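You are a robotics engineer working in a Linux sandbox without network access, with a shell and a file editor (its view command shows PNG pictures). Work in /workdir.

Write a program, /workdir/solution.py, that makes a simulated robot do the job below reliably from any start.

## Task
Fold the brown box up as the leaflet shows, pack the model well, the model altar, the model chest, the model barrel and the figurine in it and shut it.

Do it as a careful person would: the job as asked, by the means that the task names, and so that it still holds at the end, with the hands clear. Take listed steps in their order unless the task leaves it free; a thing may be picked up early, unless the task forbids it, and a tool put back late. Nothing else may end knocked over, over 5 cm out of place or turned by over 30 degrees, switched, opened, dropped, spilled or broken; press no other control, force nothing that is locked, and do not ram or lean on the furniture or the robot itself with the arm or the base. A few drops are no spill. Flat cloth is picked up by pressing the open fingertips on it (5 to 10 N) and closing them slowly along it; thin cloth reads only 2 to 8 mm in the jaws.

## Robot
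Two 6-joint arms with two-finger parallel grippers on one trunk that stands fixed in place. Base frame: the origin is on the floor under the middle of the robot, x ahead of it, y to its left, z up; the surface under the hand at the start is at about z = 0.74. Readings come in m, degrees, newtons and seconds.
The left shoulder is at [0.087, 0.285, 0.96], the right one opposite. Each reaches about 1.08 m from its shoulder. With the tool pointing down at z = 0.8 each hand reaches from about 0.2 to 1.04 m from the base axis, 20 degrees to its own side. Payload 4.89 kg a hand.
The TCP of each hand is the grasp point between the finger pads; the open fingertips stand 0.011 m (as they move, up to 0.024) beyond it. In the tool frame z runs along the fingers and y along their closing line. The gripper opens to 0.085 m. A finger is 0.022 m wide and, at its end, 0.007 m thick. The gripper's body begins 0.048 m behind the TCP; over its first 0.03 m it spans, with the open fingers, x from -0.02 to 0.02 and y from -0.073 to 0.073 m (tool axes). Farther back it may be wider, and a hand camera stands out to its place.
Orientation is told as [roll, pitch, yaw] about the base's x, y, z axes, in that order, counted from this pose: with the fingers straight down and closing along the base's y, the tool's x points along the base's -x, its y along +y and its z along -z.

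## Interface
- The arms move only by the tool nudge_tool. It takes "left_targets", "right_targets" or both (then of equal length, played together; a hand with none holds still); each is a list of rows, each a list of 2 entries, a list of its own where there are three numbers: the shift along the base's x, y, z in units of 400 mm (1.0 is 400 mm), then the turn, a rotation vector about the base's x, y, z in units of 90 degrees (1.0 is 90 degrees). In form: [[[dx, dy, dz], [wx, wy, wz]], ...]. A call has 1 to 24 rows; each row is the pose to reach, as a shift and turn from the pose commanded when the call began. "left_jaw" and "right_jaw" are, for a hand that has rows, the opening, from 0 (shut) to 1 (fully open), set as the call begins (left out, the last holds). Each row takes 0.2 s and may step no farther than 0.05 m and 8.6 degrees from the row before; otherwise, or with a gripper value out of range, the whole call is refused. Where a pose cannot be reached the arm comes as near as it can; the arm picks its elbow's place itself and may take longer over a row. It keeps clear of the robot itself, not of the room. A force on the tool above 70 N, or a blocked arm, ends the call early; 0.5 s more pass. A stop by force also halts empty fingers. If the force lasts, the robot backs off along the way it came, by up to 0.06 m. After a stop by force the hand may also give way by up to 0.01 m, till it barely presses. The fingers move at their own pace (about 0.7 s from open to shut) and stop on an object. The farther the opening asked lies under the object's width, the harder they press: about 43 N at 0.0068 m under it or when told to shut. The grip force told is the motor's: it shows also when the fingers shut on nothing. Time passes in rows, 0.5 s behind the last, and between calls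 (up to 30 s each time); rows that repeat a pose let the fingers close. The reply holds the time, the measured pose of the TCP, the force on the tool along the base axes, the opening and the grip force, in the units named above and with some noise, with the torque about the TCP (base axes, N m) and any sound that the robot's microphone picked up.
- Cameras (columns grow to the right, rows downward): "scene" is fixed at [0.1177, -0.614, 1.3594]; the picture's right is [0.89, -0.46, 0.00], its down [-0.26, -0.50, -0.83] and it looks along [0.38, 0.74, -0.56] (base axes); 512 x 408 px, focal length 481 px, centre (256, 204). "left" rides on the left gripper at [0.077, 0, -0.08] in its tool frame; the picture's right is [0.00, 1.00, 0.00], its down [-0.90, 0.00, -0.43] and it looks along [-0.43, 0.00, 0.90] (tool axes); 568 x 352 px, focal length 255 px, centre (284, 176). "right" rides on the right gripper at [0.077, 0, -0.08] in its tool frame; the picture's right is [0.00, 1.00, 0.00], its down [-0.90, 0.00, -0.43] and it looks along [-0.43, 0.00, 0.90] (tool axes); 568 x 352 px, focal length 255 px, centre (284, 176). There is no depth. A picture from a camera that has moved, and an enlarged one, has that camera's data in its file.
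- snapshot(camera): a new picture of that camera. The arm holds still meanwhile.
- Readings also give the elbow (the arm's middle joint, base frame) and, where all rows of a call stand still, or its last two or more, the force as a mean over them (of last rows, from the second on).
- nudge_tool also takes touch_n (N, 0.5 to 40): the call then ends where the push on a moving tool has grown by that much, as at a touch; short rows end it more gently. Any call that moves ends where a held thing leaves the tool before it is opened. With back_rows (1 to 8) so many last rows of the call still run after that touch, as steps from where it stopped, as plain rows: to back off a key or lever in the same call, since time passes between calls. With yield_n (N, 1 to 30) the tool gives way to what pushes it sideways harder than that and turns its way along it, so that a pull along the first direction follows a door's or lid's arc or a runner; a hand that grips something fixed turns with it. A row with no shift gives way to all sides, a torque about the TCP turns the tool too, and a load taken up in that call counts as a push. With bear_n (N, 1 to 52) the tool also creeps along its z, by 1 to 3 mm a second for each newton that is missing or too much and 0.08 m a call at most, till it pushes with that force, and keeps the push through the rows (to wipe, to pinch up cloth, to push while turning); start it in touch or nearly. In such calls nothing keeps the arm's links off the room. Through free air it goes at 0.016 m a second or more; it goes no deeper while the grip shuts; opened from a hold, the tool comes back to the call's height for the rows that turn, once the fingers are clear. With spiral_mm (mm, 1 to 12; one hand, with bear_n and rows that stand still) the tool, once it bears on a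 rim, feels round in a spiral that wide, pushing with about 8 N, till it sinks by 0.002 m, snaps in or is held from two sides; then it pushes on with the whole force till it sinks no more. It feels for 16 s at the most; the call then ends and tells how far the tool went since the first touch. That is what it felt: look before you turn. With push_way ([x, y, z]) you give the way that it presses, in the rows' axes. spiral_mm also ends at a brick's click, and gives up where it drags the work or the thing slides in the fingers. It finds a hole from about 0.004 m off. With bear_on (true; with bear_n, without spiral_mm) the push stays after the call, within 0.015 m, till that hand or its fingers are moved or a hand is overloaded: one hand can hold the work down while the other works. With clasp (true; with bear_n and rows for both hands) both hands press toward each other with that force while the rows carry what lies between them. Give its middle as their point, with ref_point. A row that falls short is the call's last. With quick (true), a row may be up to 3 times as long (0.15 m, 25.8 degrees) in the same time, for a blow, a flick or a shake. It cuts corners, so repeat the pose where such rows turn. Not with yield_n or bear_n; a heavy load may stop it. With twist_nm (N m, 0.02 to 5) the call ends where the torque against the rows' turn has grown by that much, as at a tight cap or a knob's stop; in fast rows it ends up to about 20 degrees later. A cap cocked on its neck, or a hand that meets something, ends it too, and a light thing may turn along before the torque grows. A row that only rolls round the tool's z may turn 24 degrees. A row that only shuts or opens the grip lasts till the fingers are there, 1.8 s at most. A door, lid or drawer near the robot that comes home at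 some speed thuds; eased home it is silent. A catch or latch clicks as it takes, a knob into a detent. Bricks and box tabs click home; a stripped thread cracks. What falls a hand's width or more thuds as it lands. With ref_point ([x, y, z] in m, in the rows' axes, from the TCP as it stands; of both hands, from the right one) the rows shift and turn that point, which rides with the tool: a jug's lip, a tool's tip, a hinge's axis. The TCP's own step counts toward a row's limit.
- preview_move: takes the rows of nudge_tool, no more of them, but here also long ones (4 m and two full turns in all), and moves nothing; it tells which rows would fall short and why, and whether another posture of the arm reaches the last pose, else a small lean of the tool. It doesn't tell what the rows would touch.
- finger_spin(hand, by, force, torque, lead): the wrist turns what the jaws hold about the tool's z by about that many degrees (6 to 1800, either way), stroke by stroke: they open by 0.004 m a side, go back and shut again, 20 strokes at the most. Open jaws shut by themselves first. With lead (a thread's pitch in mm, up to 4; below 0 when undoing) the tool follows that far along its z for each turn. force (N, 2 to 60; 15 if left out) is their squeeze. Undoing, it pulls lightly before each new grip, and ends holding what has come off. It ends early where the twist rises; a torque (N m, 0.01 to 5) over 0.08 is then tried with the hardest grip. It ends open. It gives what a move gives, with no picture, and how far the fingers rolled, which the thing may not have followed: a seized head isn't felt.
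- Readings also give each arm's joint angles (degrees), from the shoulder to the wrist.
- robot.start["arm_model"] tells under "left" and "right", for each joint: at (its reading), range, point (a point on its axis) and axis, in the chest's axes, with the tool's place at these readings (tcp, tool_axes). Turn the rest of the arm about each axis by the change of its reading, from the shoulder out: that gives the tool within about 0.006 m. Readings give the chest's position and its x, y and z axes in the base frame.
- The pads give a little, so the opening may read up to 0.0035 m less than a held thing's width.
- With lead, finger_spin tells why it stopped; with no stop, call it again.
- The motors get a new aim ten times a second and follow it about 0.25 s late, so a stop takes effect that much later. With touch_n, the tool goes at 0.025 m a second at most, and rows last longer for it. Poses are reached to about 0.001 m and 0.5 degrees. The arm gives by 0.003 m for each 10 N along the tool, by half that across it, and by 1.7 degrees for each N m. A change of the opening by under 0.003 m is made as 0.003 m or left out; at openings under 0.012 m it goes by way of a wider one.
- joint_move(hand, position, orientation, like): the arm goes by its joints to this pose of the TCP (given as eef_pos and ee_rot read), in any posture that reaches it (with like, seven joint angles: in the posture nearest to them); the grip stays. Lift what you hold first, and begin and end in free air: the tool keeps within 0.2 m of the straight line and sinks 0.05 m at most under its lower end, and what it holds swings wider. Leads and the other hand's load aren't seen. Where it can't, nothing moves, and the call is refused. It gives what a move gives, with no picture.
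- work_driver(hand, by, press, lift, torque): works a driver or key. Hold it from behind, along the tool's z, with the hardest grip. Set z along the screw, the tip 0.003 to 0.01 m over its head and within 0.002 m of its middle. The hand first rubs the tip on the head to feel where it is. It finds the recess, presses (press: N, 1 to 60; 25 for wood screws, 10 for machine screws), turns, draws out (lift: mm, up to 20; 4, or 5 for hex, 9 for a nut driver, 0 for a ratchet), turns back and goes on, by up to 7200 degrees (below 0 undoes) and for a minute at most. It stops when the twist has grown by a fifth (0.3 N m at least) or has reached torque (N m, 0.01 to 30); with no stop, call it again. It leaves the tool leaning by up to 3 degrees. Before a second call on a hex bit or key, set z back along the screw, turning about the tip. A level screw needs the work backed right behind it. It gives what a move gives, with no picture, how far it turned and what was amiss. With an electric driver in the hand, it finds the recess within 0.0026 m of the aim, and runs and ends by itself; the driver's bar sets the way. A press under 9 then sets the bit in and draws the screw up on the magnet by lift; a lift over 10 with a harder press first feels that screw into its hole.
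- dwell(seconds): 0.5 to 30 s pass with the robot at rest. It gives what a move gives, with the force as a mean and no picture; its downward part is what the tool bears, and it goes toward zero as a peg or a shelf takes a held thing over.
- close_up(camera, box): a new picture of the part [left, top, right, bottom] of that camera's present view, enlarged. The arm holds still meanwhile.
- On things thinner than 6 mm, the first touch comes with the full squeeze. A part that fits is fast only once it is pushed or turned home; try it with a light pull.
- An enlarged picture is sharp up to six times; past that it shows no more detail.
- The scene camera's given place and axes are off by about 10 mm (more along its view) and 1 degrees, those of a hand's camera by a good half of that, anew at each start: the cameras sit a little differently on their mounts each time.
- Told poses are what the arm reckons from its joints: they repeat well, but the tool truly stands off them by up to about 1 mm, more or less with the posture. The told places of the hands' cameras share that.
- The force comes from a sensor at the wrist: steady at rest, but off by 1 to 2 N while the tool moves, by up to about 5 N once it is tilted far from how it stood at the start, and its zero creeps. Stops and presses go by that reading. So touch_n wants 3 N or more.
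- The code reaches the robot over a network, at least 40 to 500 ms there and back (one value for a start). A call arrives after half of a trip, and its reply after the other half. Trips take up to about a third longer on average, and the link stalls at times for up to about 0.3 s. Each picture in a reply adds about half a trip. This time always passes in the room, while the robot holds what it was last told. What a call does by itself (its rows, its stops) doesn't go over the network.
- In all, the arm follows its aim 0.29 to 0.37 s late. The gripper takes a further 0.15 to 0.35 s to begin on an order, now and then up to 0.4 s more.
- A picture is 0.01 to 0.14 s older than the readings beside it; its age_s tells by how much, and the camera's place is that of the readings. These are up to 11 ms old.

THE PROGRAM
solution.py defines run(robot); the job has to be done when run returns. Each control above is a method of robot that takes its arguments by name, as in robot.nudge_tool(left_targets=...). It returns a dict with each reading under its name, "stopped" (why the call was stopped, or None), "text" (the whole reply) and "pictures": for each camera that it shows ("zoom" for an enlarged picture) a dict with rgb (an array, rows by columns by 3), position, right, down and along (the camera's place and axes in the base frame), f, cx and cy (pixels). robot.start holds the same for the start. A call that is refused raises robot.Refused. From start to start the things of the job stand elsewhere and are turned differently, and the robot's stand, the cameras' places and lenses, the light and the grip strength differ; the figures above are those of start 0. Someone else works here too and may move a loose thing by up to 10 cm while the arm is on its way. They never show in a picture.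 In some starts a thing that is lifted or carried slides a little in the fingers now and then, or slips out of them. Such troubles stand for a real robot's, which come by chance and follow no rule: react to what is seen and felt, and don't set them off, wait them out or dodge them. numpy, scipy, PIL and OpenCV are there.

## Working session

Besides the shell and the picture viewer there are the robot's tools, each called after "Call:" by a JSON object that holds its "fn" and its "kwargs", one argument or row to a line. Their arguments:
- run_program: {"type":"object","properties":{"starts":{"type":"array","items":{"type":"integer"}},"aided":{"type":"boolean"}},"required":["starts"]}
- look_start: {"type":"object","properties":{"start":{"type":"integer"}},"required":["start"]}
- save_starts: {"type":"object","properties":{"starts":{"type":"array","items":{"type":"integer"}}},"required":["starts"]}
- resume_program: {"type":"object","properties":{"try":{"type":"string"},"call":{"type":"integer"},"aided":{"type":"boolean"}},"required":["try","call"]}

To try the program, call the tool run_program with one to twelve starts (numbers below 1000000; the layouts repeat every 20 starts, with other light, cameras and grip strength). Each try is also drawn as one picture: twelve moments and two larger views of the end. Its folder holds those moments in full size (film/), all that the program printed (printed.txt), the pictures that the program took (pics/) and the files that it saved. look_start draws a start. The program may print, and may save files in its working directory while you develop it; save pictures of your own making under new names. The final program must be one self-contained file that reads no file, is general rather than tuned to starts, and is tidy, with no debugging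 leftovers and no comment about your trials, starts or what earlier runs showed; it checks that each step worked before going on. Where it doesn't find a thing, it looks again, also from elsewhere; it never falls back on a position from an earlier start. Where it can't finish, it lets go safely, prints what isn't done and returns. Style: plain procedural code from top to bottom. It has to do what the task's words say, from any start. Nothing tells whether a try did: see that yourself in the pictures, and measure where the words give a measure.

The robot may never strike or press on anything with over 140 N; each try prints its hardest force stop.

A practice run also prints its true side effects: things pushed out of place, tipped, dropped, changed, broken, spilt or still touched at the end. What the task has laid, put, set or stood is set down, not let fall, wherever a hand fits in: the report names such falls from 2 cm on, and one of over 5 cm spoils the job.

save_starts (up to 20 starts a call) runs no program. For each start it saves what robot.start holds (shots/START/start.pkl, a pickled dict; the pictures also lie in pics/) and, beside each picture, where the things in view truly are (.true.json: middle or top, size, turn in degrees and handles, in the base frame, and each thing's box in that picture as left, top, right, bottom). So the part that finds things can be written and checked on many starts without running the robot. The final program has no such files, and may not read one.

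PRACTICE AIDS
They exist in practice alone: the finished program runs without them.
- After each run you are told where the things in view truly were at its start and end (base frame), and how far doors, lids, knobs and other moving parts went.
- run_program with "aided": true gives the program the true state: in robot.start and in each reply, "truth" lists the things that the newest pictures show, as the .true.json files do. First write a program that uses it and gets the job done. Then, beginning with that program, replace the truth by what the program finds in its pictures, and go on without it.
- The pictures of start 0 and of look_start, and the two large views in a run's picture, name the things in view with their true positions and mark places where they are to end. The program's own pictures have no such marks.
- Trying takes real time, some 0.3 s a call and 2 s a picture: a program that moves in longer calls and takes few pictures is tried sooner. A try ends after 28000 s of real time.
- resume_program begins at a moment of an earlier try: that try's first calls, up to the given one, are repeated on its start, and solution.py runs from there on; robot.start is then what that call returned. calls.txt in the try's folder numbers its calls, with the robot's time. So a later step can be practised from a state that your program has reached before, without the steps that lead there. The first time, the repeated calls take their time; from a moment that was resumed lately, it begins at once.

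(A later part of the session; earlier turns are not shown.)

View /workdir/runs/051_start33/film.png

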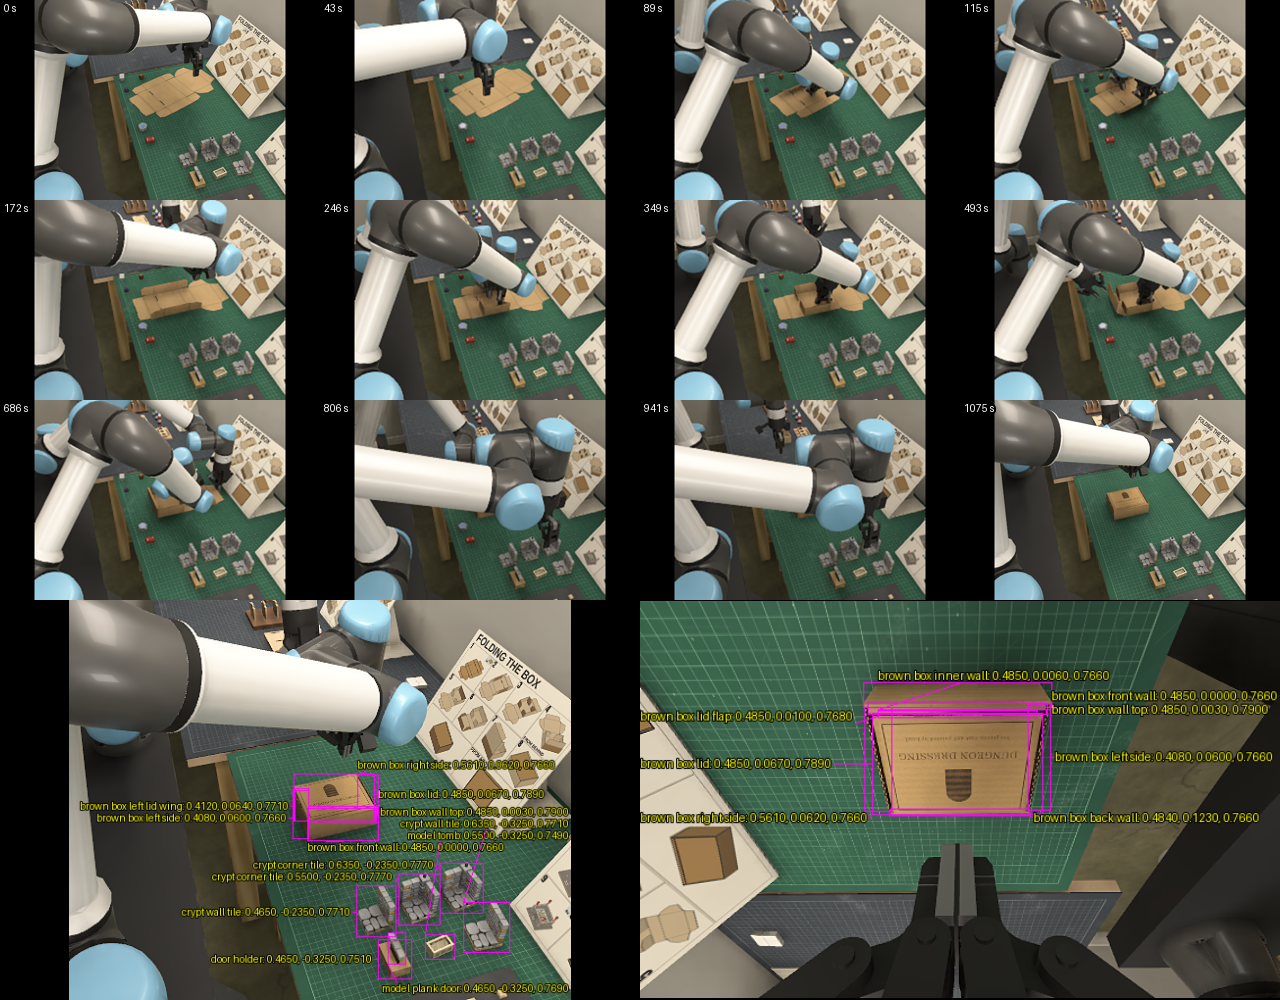

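```bash
cd /workdir && cat build.sh && wc -l src/*.py && awk 'length>120 {print FILENAME": "FNR}' src/*.py; cat src/a_base.py
```

```text
#!/bin/bash
# build.sh [final]
cd /workdir/src; cat a_base.py b_vision.py c_models.py d_fold.py > ../main.py
if [ "$1" = final ]; then cp ../main.py ../solution.py; else cat ../main.py dbg.py > ../solution.py; fi
python3 -m py_compile ../solution.py && wc -l ../main.py
  335 src/a_base.py
  355 src/b_vision.py
  210 src/c_models.py
  523 src/d_fold.py
   86 src/dbg.py
 1509 total
src/dbg.py: 19
src/dbg.py: 26
src/dbg.py: 28
src/dbg.py: 29
src/dbg.py: 35
src/dbg.py: 46
src/dbg.py: 53
src/dbg.py: 55
src/dbg.py: 57
src/dbg.py: 65
src/dbg.py: 77
"""Fold the brown box, pack the five models into it and shut it.

Lengths are in mm and angles in degrees. The box frame has its origin on the table under the middle
of the box's floor, with X to the right side, Y towards the lid and Z up. A box pose is (x, y, yaw)
in the base frame. A tool pose is (place, axes); its heading is 0 with the camera towards the robot.
"""
import re

import cv2
import numpy as np
from scipy.ndimage import map_coordinates
from scipy.optimize import least_squares
from scipy.spatial.transform import Rotation

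HANDS = ('left', 'right')
SIDE_OF = {'left': 1, 'right': -1}
SIDE_NAME = {-1: 'left', 1: 'right'}
TABLE = 740.0
CARD = 2.4
FULL_OPENING = 85.0
UP = np.array([0.0, 0.0, 1.0])
DOWN = -UP
TOOL_DOWN = np.diag([-1.0, 1.0, -1.0])
RIDGE = 52.0            # height of the rolled front wall
HOVER = 110.0           # fingertip height that clears the walls
CRUISE = 180.0          # fingertip height that clears the raised lid
CREASE_TIME = 8.0       # a crease is held so long, to take its set
CREASE_SET = 0.59       # share of the bend that a crease keeps
CARD_COLOUR = np.array([1.195, 1.0, 0.725])
FRONT_CREASES = ('front wall', 'wall top', 'inner wall')
TRIES = 4

# Model: width, length, height and its place in the box.
MODELS = {
    'figurine': (23, 23, 26, (13, -2)),
    'model well': (35, 35, 18, (-31, -20)),
    'model altar': (23, 38, 21, (-33, 24)),
    'model chest': (22, 32, 22, (37, 28)),
    'model barrel': (24, 24, 24, (38, -28)),
}

# Map of the table, seen from above.
CELL = 2.0
CORNER = np.array([200.0, -560.0])
GRID = CORNER + CELL * np.stack(np.indices((400, 540)), -1)

S = {}


class Mishap(Exception):
    """A move did not go as planned; its step can be tried again."""


class Unfinished(Exception):
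    """A step could not be done."""


# ---------------------------------------------------------------- geometry

def sin(angle):
    return np.sin(np.radians(angle))


def cos(angle):
    return np.cos(np.radians(angle))


def turn(axis, angle=1.0):
    return Rotation.from_rotvec(np.radians(angle) * np.asarray(axis, float)).as_matrix()


def unit(vector):
    return vector / np.linalg.norm(vector, axis=-1, keepdims=True)


def wrap(angle):
    return (angle + 180) % 360 - 180


def to_base(points, pose=None):
    x, y, yaw = S['pose'] if pose is None else pose
    return np.asarray(points, float) @ turn(UP, yaw).T + (x, y, TABLE)


def to_box(places, pose=None):
    """X and Y in the box frame of places on the table."""
    x, y, yaw = S['pose'] if pose is None else pose
    return (np.asarray(places, float)[..., :2] - (x, y)) @ turn(UP, yaw)[:2, :2]


def blank_panels():
    """Each panel of the blank: its parent, a point of its hinge, its outward way, its outline."""
    def both(half):
        return half + [(-x, y) for x, y in half[::-1]]

    panels = {
        'floor': (None, (0, 0), (0, 1), both([(76.2, -60.6), (76.2, 60.6)])),
        'front wall': ('floor', (0, -60.6), (0, -1), both([(77, -109.5), (77, -60.6)])),
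        'wall top': ('front wall', (0, -109.5), (0, -1), both([(74, -114.8), (77, -109.5)])),
        'inner wall': ('wall top', (0, -114.8), (0, -1), both([
            (24, -162.2), (26, -164.6), (57, -164.6), (59, -162.2), (70.9, -162.2), (73.7, -114.8)])),
        'back wall': ('floor', (0, 60.6), (0, 1), both([(77, 60.6), (77, 109)])),
        'lid': ('back wall', (0, 109), (0, 1), both([(72.2, 109), (72.2, 221.6)])),
        'lid flap': ('lid', (0, 221.6), (0, 1), both([(67.5, 221.6), (55.9, 262)])),
    }
    for side, name in SIDE_NAME.items():
        for part, parent, hinge, outward, outline in (
            ('side', 'floor', (76.2, 0), (1, 0), [(76.2, -57.8), (124.7, -57.8), (124.7, 57.8), (76.2, 57.8)]),
            ('front ear', f'{name} side', (0, -57.8), (0, -1),
             [(78, -57.8), (78, -118.1), (113.3, -118.1), (123.1, -98), (123.1, -57.8)]),
            ('back ear', f'{name} side', (0, 57.8), (0, 1),
             [(78, 57.8), (78, 112), (112.9, 112), (123.1, 92.5), (123.1, 57.8)]),
            ('lid wing', 'lid', (72.2, 0), (1, 0),
             [(72.2, 115), (80.5, 116.5), (88.3, 121.3), (96.4, 130), (104.6, 142.3), (113.3, 160),
              (113.2, 200), (72.2, 216)]),
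        ):
            flip = np.array([side, 1])
            panels[f'{name} {part}'] = (parent, hinge * flip, outward * flip, outline * flip)
    return panels


def edge_marks(outline):
    """Points along an outline: on the lower face, on the upper face, and a step farther on."""
    corners = np.column_stack([outline, np.zeros(len(outline))])
    marks = []
    for start, end in zip(corners, np.roll(corners, -1, 0)):
        for distance in np.arange(3, np.linalg.norm(end - start) - 2.9, 3):
            point = start + unit(end - start) * distance
            marks.append((point, point + CARD * UP, point + unit(end - start)))
    return np.array(marks)


PANELS = blank_panels()
OUTLINES = {name: np.column_stack([panel[3], np.full(len(panel[3]), CARD / 2)]) for name, panel in PANELS.items()}
MARKS = {name: edge_marks(panel[3]) for name, panel in PANELS.items()}


def folded(points, pose=None, angles=None):
    """Where the points of each panel of the flat blank are on the folded box, in the base frame."""
    x, y, yaw = S['pose'] if pose is None else pose
    angles = S['angles'] if angles is None else angles
    frames = {None: (turn(UP, yaw), np.array([x, y, TABLE]))}
    for name, (parent, hinge, outward, _) in PANELS.items():
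        axes, origin = frames[parent]
        if name in angles:
            bend = turn((outward[1], -outward[0], 0), angles[name])
            pivot = np.array([*hinge, CARD / 2])
            axes, origin = axes @ bend, origin + axes @ (pivot - bend @ pivot)
        frames[name] = axes, origin
    return [points[name] @ frames[name][0].T + frames[name][1] for name in PANELS]


def finger_reach(opening):
    """How far the fingertips stand beyond the TCP."""
    return np.sqrt(57.5 ** 2 - (opening / 2 - 5.7) ** 2) - 33.2


def tool(tip, along=DOWN, camera=(1, 0, 0), opening=0):
    """Tool pose from the middle of the fingertips, their way and the camera's side, in the box frame."""
    along = unit(np.asarray(along, float))
    across = unit(np.cross(along, camera))
    axes = turn(UP, S['pose'][2]) @ np.column_stack([np.cross(across, along), across, along])
    return to_base(tip) - axes[:, 2] * finger_reach(opening), axes


def upright(place, height, heading=0.0, opening=0):
    """Tool pose with the fingers straight down, their tips so high over a place on the table."""
    return np.array([*place[:2], TABLE + height + finger_reach(opening)]), turn(UP, heading) @ TOOL_DOWN


def shifted(pose, shift):
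    return pose[0] + shift, pose[1]


def other_hand(hand):
    return 'right' if hand == 'left' else 'left'


def hand_at(side):
    """The hand that is on this side (-1 or 1) of the box."""
    return 'left' if side * sin(S['pose'][2]) > 0 else 'right'


def nearer_side():
    """The side of the box whose hand has the shorter way."""
    return 1 if hand_at(1) == ('left' if S['pose'][1] > 0 else 'right') else -1


# ---------------------------------------------------------------- motion

def reading(hand, name):
    return np.array(S['reply'][f'{hand}_{name}'])


def measured(hand):
    axes = Rotation.from_euler('xyz', reading(hand, 'ee_rot'), degrees=True).as_matrix() @ TOOL_DOWN
    return reading(hand, 'eef_pos') * 1000, axes


def gap(hand):
    return float(reading(hand, 'opening')) * 1000


def force(hand):
    """Force on the tool, in the box frame."""
    return reading(hand, 'force') @ turn(UP, S['pose'][2])


def sync(hand):
    S['aim'][hand] = measured(hand)


def wrist_heading(hand, heading):
    """The heading within the range that this wrist can turn through."""
    middle = -20 * SIDE_OF[hand]
    return wrap(heading - middle) + middle


def twist_and_tilt(hand, start, end):
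    first, last = (wrist_heading(hand, np.degrees(np.arctan2(-axes[1, 0], -axes[0, 0]))) for _, axes in (start, end))
    tilt = Rotation.from_matrix(turn(UP, first - last) @ end[1] @ start[1].T).as_rotvec(degrees=True)
    return last - first, tilt


def split_into_rows(paths, step, swing):
    """Cut the hands' paths into rows of equal number that are short enough."""
    rows = {hand: [S['aim'][hand]] for hand in paths}
    for index in range(max(map(len, paths.values()))):
        legs = {}
        for hand, path in paths.items():
            start, end = rows[hand][-1], path[min(index, len(path) - 1)]
            legs[hand] = (start, end[0] - start[0], *twist_and_tilt(hand, start, end))
        size = max(max(np.linalg.norm(shift) / step, (abs(twist) + np.linalg.norm(tilt)) / swing)
                   for _, shift, twist, tilt in legs.values())
        count = max(1, int(np.ceil(size - 1e-6)))
        for hand, (start, shift, twist, tilt) in legs.items():
            rows[hand] += [(start[0] + shift * share, turn(UP, twist * share) @ turn(tilt, share) @ start[1])
                           for share in np.arange(1, count + 1) / count]
    return {hand: poses[1:] for hand, poses in rows.items()}


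def listen(reply):
    S['reply'] = reply
    S['clicks'] += sum(line.count('click') for line in reply['text'].splitlines() if 'heard' in line)


def move(paths, jaws=None, step=40.0, swing=8.0, **options):
    """Lead the hands through their poses. Returns True where a touch that was asked for ended it."""
    rows = split_into_rows(paths, step, swing)
    while any(rows.values()):
        call = dict(options)
        for hand, poses in rows.items():
            place, axes = S['aim'][hand]
            call[f'{hand}_targets'] = [
                [((p - place) / 400).tolist(), (Rotation.from_matrix(q @ axes.T).as_rotvec(degrees=True) / 90).tolist()]
                for p, q in poses[:24]]
            if jaws and hand in jaws:
                call[f'{hand}_jaw'] = float(np.clip(jaws[hand] / FULL_OPENING, 0, 1))
        listen(S['robot'].nudge_tool(**call))
        stop, text = S['reply']['stopped'], S['reply']['text']
        short = 'out of reach' in text
        for hand, poses in rows.items():
            S['aim'][hand] = measured(hand) if stop or short or 'bear_n' in options else poses[:24][-1]
        if short:
            raise Mishap('a pose is out of reach')
        if not stop:
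            rows = {hand: poses[24:] for hand, poses in rows.items()}
        elif 'left the tool' in stop and not S['carrying']:
            # The fingers only brushed the card, so the path goes on.
            row = int(re.search(r'stopped in row (\d+)', text).group(1))
            rows = split_into_rows({hand: poses[row - 1:] for hand, poses in rows.items()}, step, swing)
        elif 'as much as was asked' in stop:
            return True
        else:
            raise Mishap(stop)
    return False


def go(hand, poses, jaw=None, **options):
    return move({hand: poses}, None if jaw is None else {hand: jaw}, **options)


def set_jaw(hand, opening):
    go(hand, [S['aim'][hand]] * 4, opening)


def wait(seconds):
    listen(S['robot'].dwell(seconds=seconds))


def feel_way(hand, pose, step=5.0):
    """Go to a pose, but stop at a touch. Returns how far short of the pose the hand then is."""
    free = reading(hand, 'force')
    for _ in range(6):
        if not go(hand, [pose], step=step, touch_n=5):
            return 0.0
        if np.linalg.norm(reading(hand, 'force') - free) > 2.5:
            break
    return np.linalg.norm(measured(hand)[0] - pose[0])


def approach(hand, pose, jaw, lead=HOVER):
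    """Come to a pose along the fingers, feeling for anything that is in the way."""
    go(hand, [shifted(pose, -pose[1][:, 2] * lead), shifted(pose, -pose[1][:, 2] * 50)], jaw)
    sync(hand)
    if feel_way(hand, pose) > 2:
        raise Mishap('something is in the way of the fingers')


def withdraw(hand, distance, **options):
    """Draw the hand back along its fingers."""
    place, axes = S['aim'][hand]
    go(hand, [(place - axes[:, 2] * distance, axes)], **options)


def rise(hand, height):
    place, axes = S['aim'][hand]
    climb = TABLE + height + finger_reach(0) - place[2]
    if climb > 0:
        go(hand, [(place + UP * climb, axes)])


def lookout(hand):
    """A pose over the box from which this hand's camera sees all of it."""
    corners = np.concatenate(folded(OUTLINES))
    x, y = np.clip((corners.min(0) + corners.max(0))[:2] / 2, (400, -150), (650, 150))
    side = SIDE_OF[hand]
    place, axes = upright((x, y + 130 * side), 210, -90 * side)
    return place, turn((-side, 0, 0), 15) @ axes


def stand_off(hand):
    go(hand, [upright((480, 370 * SIDE_OF[hand]), 270)])
```

```bash
cd /workdir && cat src/d_fold.py
```

```text
# ---------------------------------------------------------------- placing the box

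# Rectangles in the box frame (low X, high X, low Y, high Y) that the box and the fingers need.
BLANK_ZONES = [(-125, 125, -119, 113)]
BODY_ZONES = [(-88, 88, -166, 114), (-114, 114, 114, 222), (-68, 68, 222, 263)]
FRONT_ZONES = [(-45, 45, -190, -160)]
LID_ZONES = [(-143, 143, 166, 194), (-35, 35, 260, 286)]


def plan_pose(start, yaw, room, on_mat, farthest, zones=()):
    """The best pose with this yaw: near the start, in easy reach and with few models in its zones.

    room lists points of the box with the room that they need, on_mat those that the mat must bear.
    """
    places = GRID[::2, ::2].reshape(-1, 2)
    x, y = places.T
    cost = 0.03 * np.linalg.norm(places - start[:2], axis=1) + 0.2 * np.maximum(abs(y) - 70, 0)
    cost += 0.5 * np.maximum(x - farthest, 0) + 0.2 * np.maximum(470 - x, 0)
    for *point, radius in room:
        cost += np.maximum(radius - sample(S['room'], cell_of(places + to_base((*point, 0), (0, 0, yaw))[:2])), 0)
    for point in on_mat:
        cost += 2 * np.maximum(S['near'] - x - to_base((*point, 0), (0, 0, yaw))[0], 0)
    for name, model in S['models'].items():
        if zones:
            distance = zone_distance([((0, 0, yaw), zone) for zone in zones], model[:2] - places)
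            cost += 3 * (distance < MODELS[name][1] / 2 + 9)
    return np.array([*places[cost.argmin()], yaw])


def pair(x, y, *more):
    return [(-x, y, *more), (x, y, *more)]


def plan_work():
    """Poses of the box for the ears and the front, for the wings and the flap, and for packing."""
    yaw = 90.0 * np.sign(S['pose'][2])
    body = [(0, 0, 150), *pair(60, 255, 15), *pair(100, 180, 30), *pair(80, 90, 60)]
    front = plan_pose(S['pose'], yaw, [*body, *pair(20, -174, 50), *pair(80, -90, 60)],
                      [(0, -192), (0, 150)], 580, BODY_ZONES + FRONT_ZONES)
    lid = plan_pose(front, yaw, [*body, *pair(129, 180, 35), *pair(20, 274, 28)],
                    [(0, -80), (0, 292)], 540 if yaw < 0 else 740, BODY_ZONES + LID_ZONES)
    packing = plan_pose(lid, yaw, body, [(0, -80), (0, 130)], 580, BODY_ZONES)
    return front, lid, packing


def poses_between(start, end):
    return [start + np.append((end - start)[:2], wrap(end[2] - start[2])) * share for share in np.linspace(0, 1, 9)]


def zones_on_the_way(start, end, zones):
    """What the box sweeps over between two poses, and the zones that it needs at the second."""
    return [(pose, zone) for pose in poses_between(start, end) for zone in BODY_ZONES] + [(end, zone) for zone in zones]


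def slide(goal, side):
    """Pinch a side wall and slide the box over the mat."""
    hand = hand_at(side)
    stand_off(other_hand(hand))
    wall = 76.2 + 30 * cos(S['angles'][f'{SIDE_NAME[side]} side'])
    to_robot = (0, np.sign(S['pose'][2]), 0)

    def grip():
        return tool((side * wall, -15, 29), camera=to_robot)

    go(hand, [shifted(grip(), UP * CRUISE)], 24)
    approach(hand, grip(), 24)
    set_jaw(hand, 0)
    if not 1 < gap(hand) < 5:
        raise Mishap('the side wall is not between the fingers')
    path = []
    for S['pose'] in poses_between(S['pose'], goal):
        path.append(shifted(grip(), UP * 0.7))
    go(hand, path, step=10, swing=5)
    set_jaw(hand, 22)
    rise(hand, CRUISE)


def bring(goal, side=None):
    """Have the box at this pose."""
    for _ in range(TRIES):
        if np.linalg.norm((S['pose'] - goal)[:2]) < 7 and abs(wrap(S['pose'][2] - goal[2])) < 3:
            return
        try:
            slide(goal, side or nearer_side())
        except Mishap as mishap:
            recover(mishap)
        inspect()
    raise Unfinished('the box could not be slid into place')


# ---------------------------------------------------------------- folding

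def hold(side, x, y, lean=20, back=0, top=CARD):
    """Press the box down with the hand on this side, leaning away, and look at it with the other."""
    hand, other = hand_at(side), hand_at(-side)
    along = (-side * sin(lean), -sin(back) / cos(back), -cos(lean))
    facing = (0, np.sign(back), 0) if back else (side, 0, 0)
    axes = tool((0, 0, 0), along, facing)[1]
    height = top + 11 * abs(axes[2, 0]) + 7 * abs(axes[2, 1])
    go(other, [lookout(other)])
    go(hand, [tool((x, y, z), along, facing) for z in (HOVER, max(55, height + 15))], 0)
    if feel_way(hand, tool((x, y, height + 3), along, facing)) > 2:
        raise Mishap('something is in the way of the holding hand')
    S['holding'] = hand
    go(hand, [S['aim'][hand]] * 6, bear_n=25, bear_on=True, push_way=[0, 0, -1])
    confirm_box([take_picture(other)])


def release():
    hand, S['holding'] = S['holding'], None
    if hand:
        withdraw(hand, 25)
        sync(hand)
        withdraw(hand, 100)


def beside(hinge, outward, facing):
    """Poses of the shut fingers outside a panel, by their distance from its hinge and their height."""
    hinge, outward = np.array([*hinge, 0.0]), np.array([*outward, 0.0])
    half = 11 if abs(outward @ facing) > 0.5 else 7
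    return lambda distance, height: tool(hinge + outward * (distance + half) + UP * height, camera=facing)


def pry_up(hand, at, outward, length):
    """Raise a flat panel by friction: press its edge towards its hinge and follow its arc."""
    # Pushing away from the robot digs the fingertips in, so they are then set less deep.
    depth = 2.6 + 0.6 * (turn(UP, S['pose'][2]) @ (*outward, 0))[0]
    # The fingers' backs ride over an edge under a lighter squeeze than their flanks do.
    for squeeze in (4.5, 6.0, 3.3, 7.0) if outward[0] else (3.7, 5.0, 2.7, 4.2):
        approach(hand, at(length + 5, 4), 0)
        radius = length - squeeze
        go(hand, [at(length + 5, 1 - depth)] * 2 + [at(radius, -depth)] * 2, step=1.2)
        lifted = False
        for angles in ((3, 7, 12, 18, 24, 30, 36), (42, 48, 54, 60)):
            go(hand, [at(radius * cos(a), radius * sin(a) - 1.5) for a in angles])
            lifted |= force(hand)[:2] @ outward > 2.5
        go(hand, [at(length / 2 + 12, radius * sin(60)), at(length + 5, length / 2 + 3)], step=15)
        if lifted:
            return
    raise Mishap('the edge slips off the fingertips')


def bend_panel(hand, name, hinge, outward, length, bend, facing):
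    """Bend a flat panel up and beyond, hold it there and let it spring back."""
    at = beside(hinge, outward, facing)
    if S['angles'].get(name, 0) < 18:
        pry_up(hand, at, outward, length)
        go(hand, [at(length + 5, 2.5)], step=15)
    else:
        approach(hand, at(length + 5, 2.5), 0)
    radius, slack = length - 11, length * sin(26) - 2.5

    def over(angle):
        return at(radius * cos(angle) + CARD / 2 * sin(angle), radius * sin(angle) + CARD / 2 * (1 - cos(angle)))

    go(hand, [at(length * cos(26) - 1, 2.5)] * 2
       + [at(length * cos(a) - 1, min(length * sin(a) - slack, radius)) for a in range(34, 91, 8)]
       + [over(a) for a in np.linspace(98, bend, 8)], step=8)
    wait(CREASE_TIME)
    go(hand, [over(a) for a in np.linspace(bend, 90, 4)] + [at(length / 2 + 3, radius + 3), at(length / 2 + 3, HOVER)])


def recover(mishap):
    """Let go of whatever is held and draw both hands back."""
    print('Trying again:', mishap)
    carrier, S['carrying'] = S['carrying'], None
    for hand in HANDS:
        if hand == S['holding']:
            continue
        try:
            place, axes = S['aim'][hand]
            if hand == carrier and gap(hand) > 5:
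                feel_way(hand, (np.array([*place[:2], TABLE + 28]), axes))
            if 1 < gap(hand) < 45:
                set_jaw(hand, gap(hand) + 10)
            if place[2] < TABLE + CRUISE:
                withdraw(hand, 60, step=15)
                sync(hand)
                rise(hand, CRUISE)
        except Mishap as trouble:
            print('While drawing back:', trouble)
    release()


def attempt(action, *arguments):
    """Do an action and draw back. Returns whether it went as planned."""
    try:
        action(*arguments)
        release()
        return True
    except Mishap as mishap:
        recover(mishap)
        return False


def fold_panel(name, side, holding, hinge, outward, length, bend, least):
    """Fold a panel with the hand on this side till it stays at the least angle or more."""
    def action():
        hold(-side, *holding)
        bend_panel(hand_at(side), name, hinge, outward, length, bend, np.array([side, 0, 0]))

    for _ in range(TRIES):
        done = attempt(action)
        inspect({name: CREASE_SET * bend if done else S['angles'].get(name, 0)})
        if S['angles'][name] >= least:
            return
        if done and S['angles'][name] > least - 15:
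            bend += 5
        if S['angles'][name] < 4:
            del S['angles'][name]
    raise Unfinished(f'the {name} does not stay up')


def fold_sides(later):
    for side in (-1, 1):
        def finger_zone(y):
            return [(S['pose'], (*sorted((side * 125, side * 153)), y - 13, y + 13))]

        places = np.array([model[:2] for model in S['models'].values()])
        y = max((0, -15, 15, -30, 30, -42, 42), key=lambda y: min(zone_distance(finger_zone(y), places).min(), 30))
        clear_zones(finger_zone(y), later)
        fold_panel(f'{SIDE_NAME[side]} side', side, (-side * 25, 0.7 * y), (side * 76.2, y), (side, 0), 48.5, 147, 78)


def swing_ear(side, end):
    """Pinch an ear and swing it round its crease, far in and back to square."""
    hand, name = hand_at(side), f'{SIDE_NAME[side]} {"back" if end > 0 else "front"} ear'
    hold(-side, -side * 25, 0)
    slope = 86
    upward, inward = np.array([side * cos(slope), 0, sin(slope)]), np.array([-side * sin(slope), 0, cos(slope)])
    hinge = np.array([side * 76.2, end * 57.8, CARD / 2])

    def grip(angle):
        way = np.array([0, end, 0]) * cos(angle) + inward * sin(angle)
        return tool(hinge + upward * 28 + way * (40 if end > 0 else 43), -upward, -way)

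    start = S['angles'].get(name, 0)
    approach(hand, grip(start), 30)
    set_jaw(hand, 0)
    for angles in ([start], np.linspace(start, 148, 21)):
        go(hand, [grip(angle) for angle in angles])
        if not 1 < gap(hand) < 5:
            raise Mishap(f'the {name} is not between the fingers')
    wait(CREASE_TIME)
    go(hand, [grip(angle) for angle in np.linspace(148, 88, 9)])
    set_jaw(hand, 17)
    S['angles'][name] = 87
    withdraw(hand, 80)


def fold_ears():
    for side in (1, -1):
        for end in (-1, 1):
            name = f'{SIDE_NAME[side]} {"back" if end > 0 else "front"} ear'
            for _ in range(TRIES):
                if attempt(swing_ear, side, end):
                    break
                inspect({name: S['angles'].get(name, 0)})
            else:
                raise Unfinished(f'the {name} could not be folded in')
    inspect({f'{name} side': 84 for name in SIDE_NAME.values()})


def on_inner_wall(front, top, inner, distance, off=0.8):
    """Y and Z of a point so far along the inner wall and off its middle, for these angles of the creases."""
    whole = front + top + inner
    return (-60.6 - 48.9 * cos(front) - 5.3 * cos(front + top) - distance * cos(whole) - off * sin(whole),
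            CARD / 2 + 48.9 * sin(front) + 5.3 * sin(front + top) + distance * sin(whole) - off * cos(whole))


def hold_for_front(side):
    if not S['holding']:
        hold(-side, -side * 22, 15, 10, 20)
    return hand_at(side)


def raise_front(side):
    """Pry the inner wall up, get under it and push the front wall upright by it."""
    hand = hold_for_front(side)
    at = beside((side * 10, 0), (0, -1), np.array([side, 0, 0]))

    def push(y, z):
        return at(-y, z)

    if S['angles'].get('inner wall', 0) + S['angles'].get('wall top', 0) < 18:
        pry_up(hand, lambda distance, height: at(112 + distance, height), (0, -1), 49.5)
        go(hand, [push(-168, 2.5)], step=15)
    else:
        approach(hand, push(-168, 2.5), 0)
    rising = ((0, 2, 21), (0, 2, 21), (0, 4, 28), (2, 7, 33), (10, 9, 35), (20, 10, 35), (30, 10, 35), (40, 10, 35),
              (50, 10, 35))
    go(hand, [push(*np.add(on_inner_wall(*angles, 46.2), (1, -17))) for angles in rising]
       + [push(*on_inner_wall(front, 10, 38, 29)) for front in (60, 70, 80, 86)], step=8)
    go(hand, [push(-75, 78), push(-135, 70), push(-135, HOVER + 20)], step=20)


def crease_inner_wall(side):
    """Pinch the inner wall and bend it over the lowered front wall, so that its crease takes a set."""
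    hand = hold_for_front(side)

    def grip(angles):
        whole = sum(angles)
        return tool((side * 40, *on_inner_wall(*angles, 27, 0)), (-side * 0.25, cos(whole), -sin(whole)), (side, 0, 0))

    start = [S['angles'][name] for name in FRONT_CREASES]
    approach(hand, grip(start), 36, 70)
    set_jaw(hand, 0)
    for end, seconds in (((20, 30, 88), CREASE_TIME), ((58, 14, 62), 4), ((38, 10, 58), 0.5)):
        if not 1 < gap(hand) < 5:
            raise Mishap('the inner wall is not between the fingers')
        go(hand, [grip(angles) for angles in np.linspace(start, end, 7)], step=5, swing=5)
        wait(seconds)
        start = end
    set_jaw(hand, 30)
    withdraw(hand, 70)


def roll_inner_wall(side):
    """Straddle both walls with the open fingers, stand them up and pinch them together."""
    hand = hold_for_front(side)

    def straddle(y, z, tilt, opening=32):
        return tool((side * 43, y + opening / 2 * cos(tilt), z + opening / 2 * sin(tilt)),
                    (0, sin(tilt), -cos(tilt)), (side, 0, 0), opening)

    go(hand, [straddle(-145, HOVER + 10, 35), straddle(-145, 40, 35)], 32, step=20)
    for place in ((-124, 38, 35), (-100, 44, 35), (-86, 44, 35), (-71, 38, 35), (-62, 32, 35), (-62, 27, 20),
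                  (-62, 22, 8)):
        go(hand, [straddle(*place)], step=5, swing=3)
    for y, z, opening in ((-61.5, 18, 20), (-62, 16, 13), (-62.5, 8, 13), (-63, 8, 9)):
        go(hand, [straddle(y, z, 0, opening)] * 3, opening, step=20)
    release()
    press_ridge(-side)
    set_jaw(hand, 70)
    rise(hand, HOVER)


def press_ridge(side):
    """Press on the ridge of the rolled wall while the other hand nips its tabs over the slots and lets them drop."""
    hand, other = hand_at(side), hand_at(-side)
    approach(hand, tool((side * 45, -57, 61), (-side * sin(20), 0, -cos(20)), (side, 0, 0)), 0, 80)
    S['holding'] = hand
    for push in (22, 30, 40):
        go(hand, [S['aim'][hand]] * 10, bear_n=push, bear_on=True, push_way=[0, 0, -1])
        for pinch in (0, 12):
            go(other, [S['aim'][other]] * 8, pinch)
        if S['clicks'] > 1:
            break
    wait(CREASE_TIME)
    release()


def fold_front():
    side = nearer_side()
    S['clicks'] = 0

    for _ in range(3 * TRIES):
        front, top, inner = (S['angles'].get(name, 0) for name in FRONT_CREASES)
        if S['clicks'] and front > 82:
            S['angles'] = dict.fromkeys(S['angles'], 90)
            return
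        if front + top + inner < 50:
            done, expected = attempt(raise_front, side), (40, 7, 20)
        elif top + inner < 55:
            done, expected = attempt(crease_inner_wall, side), (38, 8, 58)
        else:
            done, expected = attempt(roll_inner_wall, side), (90, 87, 92)
        inspect(dict(zip(FRONT_CREASES, expected if done else (front, top, inner))))
    raise Unfinished('the front wall is not locked')


def fold_wings_and_flap():
    for side in (1, -1):
        fold_panel(f'{SIDE_NAME[side]} lid wing', side, (-side * 25, 165), (side * 72.2, 180), (side, 0), 41, 152, 86)
    side = nearer_side()
    fold_panel('lid flap', side, (-side * 22, 140, 10, -20), (side * 20, 221.6), (0, 1), 40.4, 100, 52)


def on_lid(wall, lid, along, off):
    """Y and Z of a point so far along the lid and so far off its inner face."""
    return np.array([60.6 + 48.4 * cos(wall) + along * cos(wall + lid) - off * sin(wall + lid),
                     CARD / 2 + 48.4 * sin(wall) + along * sin(wall + lid) + off * cos(wall + lid)])


def swing_back_wall(side):
    """Pinch a wing and swing the lid up by it, which creases the back wall."""
    hand = hand_at(side)
    hold(-side, -side * 30, -58.5, top=RIDGE)

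    def grip(angle):
        tilt = angle - 32
        return tool((side * 72.2, *on_lid(angle, 0, 58, 20)), (0, sin(tilt), -cos(tilt)), (0, -cos(tilt), -sin(tilt)))

    start = S['angles'].get('back wall', 0)
    approach(hand, grip(start), 25, 60)
    set_jaw(hand, 0)
    if not 1 < gap(hand) < 5:
        raise Mishap('the wing is not between the fingers')
    go(hand, [grip(angle) for angle in np.linspace(start, 88, 14)])
    wait(CREASE_TIME)
    go(hand, [grip(angle) for angle in (85, 78, 70, 62, 54)])
    set_jaw(hand, 25)
    withdraw(hand, 70)
    rise(hand, CRUISE)


def raise_back_wall():
    for _ in range(TRIES):
        done = attempt(swing_back_wall, nearer_side())
        inspect({'back wall': 42 if done else S['angles'].get('back wall', 0)})
        if S['angles']['back wall'] > 33:
            return
    raise Unfinished('the back wall does not stay up')


# ---------------------------------------------------------------- shutting

def tuck_lid():
    """The left hand folds the lid over and backs the back wall; the right one guides the flap in."""
    opening, facing = 80, (-1, 0, 0)

    def guide(y, z):
        return tool((0, y, z), (0, sin(45), -cos(45)), facing)

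    def at_rim(distance):
        return guide(-62.8 - distance, 49.5 + distance)

    def push(point, tilt, outer):
        middle = np.add(point, np.array([cos(tilt), -sin(tilt)]) * (opening / 2 + 7 * outer))
        return tool((0, *middle), (0, -sin(tilt), -cos(tilt)), facing, opening)

    def span(lid):
        """One fingertip on the lid at this angle, the other behind the back wall."""
        tilts = np.arange(0, 45, 0.05)
        y, z = 62.3 - opening * cos(tilts), 40 + opening * sin(tilts)
        best = abs((y - 60.6) * cos(lid) + (z - 49.6) * sin(lid) - CARD / 2).argmin()
        return push((y[best], z[best]), tilts[best], False)

    def fold_over(poses, **options):
        go('left', poses, **options)
        if np.linalg.norm(force('left') - free) > 8:
            raise Mishap('the lid jams')

    behind = push((245, 195), 32, True)
    move({'right': [at_rim(60)], 'left': [behind]}, {'right': 0, 'left': opening})
    confirm_box([take_picture(hand) for hand in HANDS], 50)
    free = force('left')
    for hand in HANDS:
        sync(hand)
    if feel_way('right', at_rim(0)) > 3:
        raise Mishap('something is in the way at the front rim')
    fold_over([push((186, 100), 32, True)]
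              + [push(on_lid(wall, 2, 92, -CARD / 2), 32, True) for wall in (45, 53, 61, 69, 77, 85)], step=25)
    for stage in (((4, 90), (10, 88), (16, 85), (24, 82), (32, 80)), ((40, 78), (48, 76), (56, 75))):
        fold_over([push(on_lid(89.5, lid, along, -CARD / 2), 32, 90 - lid > 32) for lid, along in stage], step=8)
    fold_over([span(62)] * 2, step=4)
    go('right', [at_rim(20), guide(-92, 78), guide(-82, 78)], step=8)
    fold_over([span(65)] * 2, step=4)
    go('right', [guide(y, z) for y, z in ((-77, 73), (-69, 68), (-63, 65), (-58, 63), (-53, 63), (-49, 63))], step=3)
    move({'left': [span(lid) for lid in (68, 71, 74)],
          'right': [guide(y, z) for y, z in ((-50, 61), (-51.5, 59), (-53, 58))]}, step=2, swing=1.5)
    go('right', [guide(-80, 70)], step=6)
    for lid in (78, 83, 87):
        fold_over([span(lid)], step=3, swing=2)
    go('left', [span(90), span(92)], step=3, swing=2)
    wait(CREASE_TIME)
    go('left', [span(80)], swing=2)
    go('left', [shifted(span(80), turn(UP, S['pose'][2]) @ (0, 4, 60))], step=10)
    for hand in HANDS:
        rise(hand, CRUISE)


def shut_lid():
    for _ in range(TRIES):
        bring(plan_pose(S['pose'], 0.0, [(0, 0, 135), (0, -100, 50)], pair(115, 0), 560), -1)
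        done = attempt(tuck_lid)
        wait(CREASE_TIME)
        inspect({'back wall': 88, 'lid': 94, 'lid flap': 86} if done else {'back wall': 48, 'lid': 30, 'lid flap': 62})
        if done and S['angles']['back wall'] > 80 and S['angles']['back wall'] + S['angles']['lid'] > 165:
            return
    raise Unfinished('the lid does not stay shut')


# ---------------------------------------------------------------- the job

def prepare(goal, zones):
    """Clear the way and slide the box to the pose for the next steps."""
    survey()
    clear_zones(zones_on_the_way(S['pose'], goal, zones))
    bring(goal)


def run(robot):
    S.clear()
    S.update(robot=robot, reply=robot.start, angles={}, models={}, placed={}, holding=None, carrying=None, clicks=0)
    S['aim'] = {hand: measured(hand) for hand in HANDS}
    S['gains'] = {hand: np.ones(3) for hand in HANDS}
    to_do = ['fold the box', 'pack the models', 'shut the box']
    try:
        find_blank()
        survey()
        front, lid, packing = plan_work()
        sweep = (zones_on_the_way(S['pose'], front, FRONT_ZONES) + zones_on_the_way(front, lid, LID_ZONES)
                 + zones_on_the_way(lid, packing, []))
        kept_free = sweep + [(S['pose'], (-153, 153, -119, 113))]
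        clear_zones(sweep, kept_free)
        inspect()
        fold_sides(kept_free)
        prepare(front, FRONT_ZONES)
        fold_ears()
        fold_front()
        prepare(lid, LID_ZONES)
        fold_wings_and_flap()
        bring(packing)
        raise_back_wall()
        to_do.pop(0)
        pack_models()
        to_do.pop(0)
        shut_lid()
        print('The box is folded, packed and shut.')
    except (Unfinished, Mishap, robot.Refused) as trouble:
        recover(trouble)
        print(f'Stopped, as {trouble}. Not done: {", ".join(to_do)}.')
```

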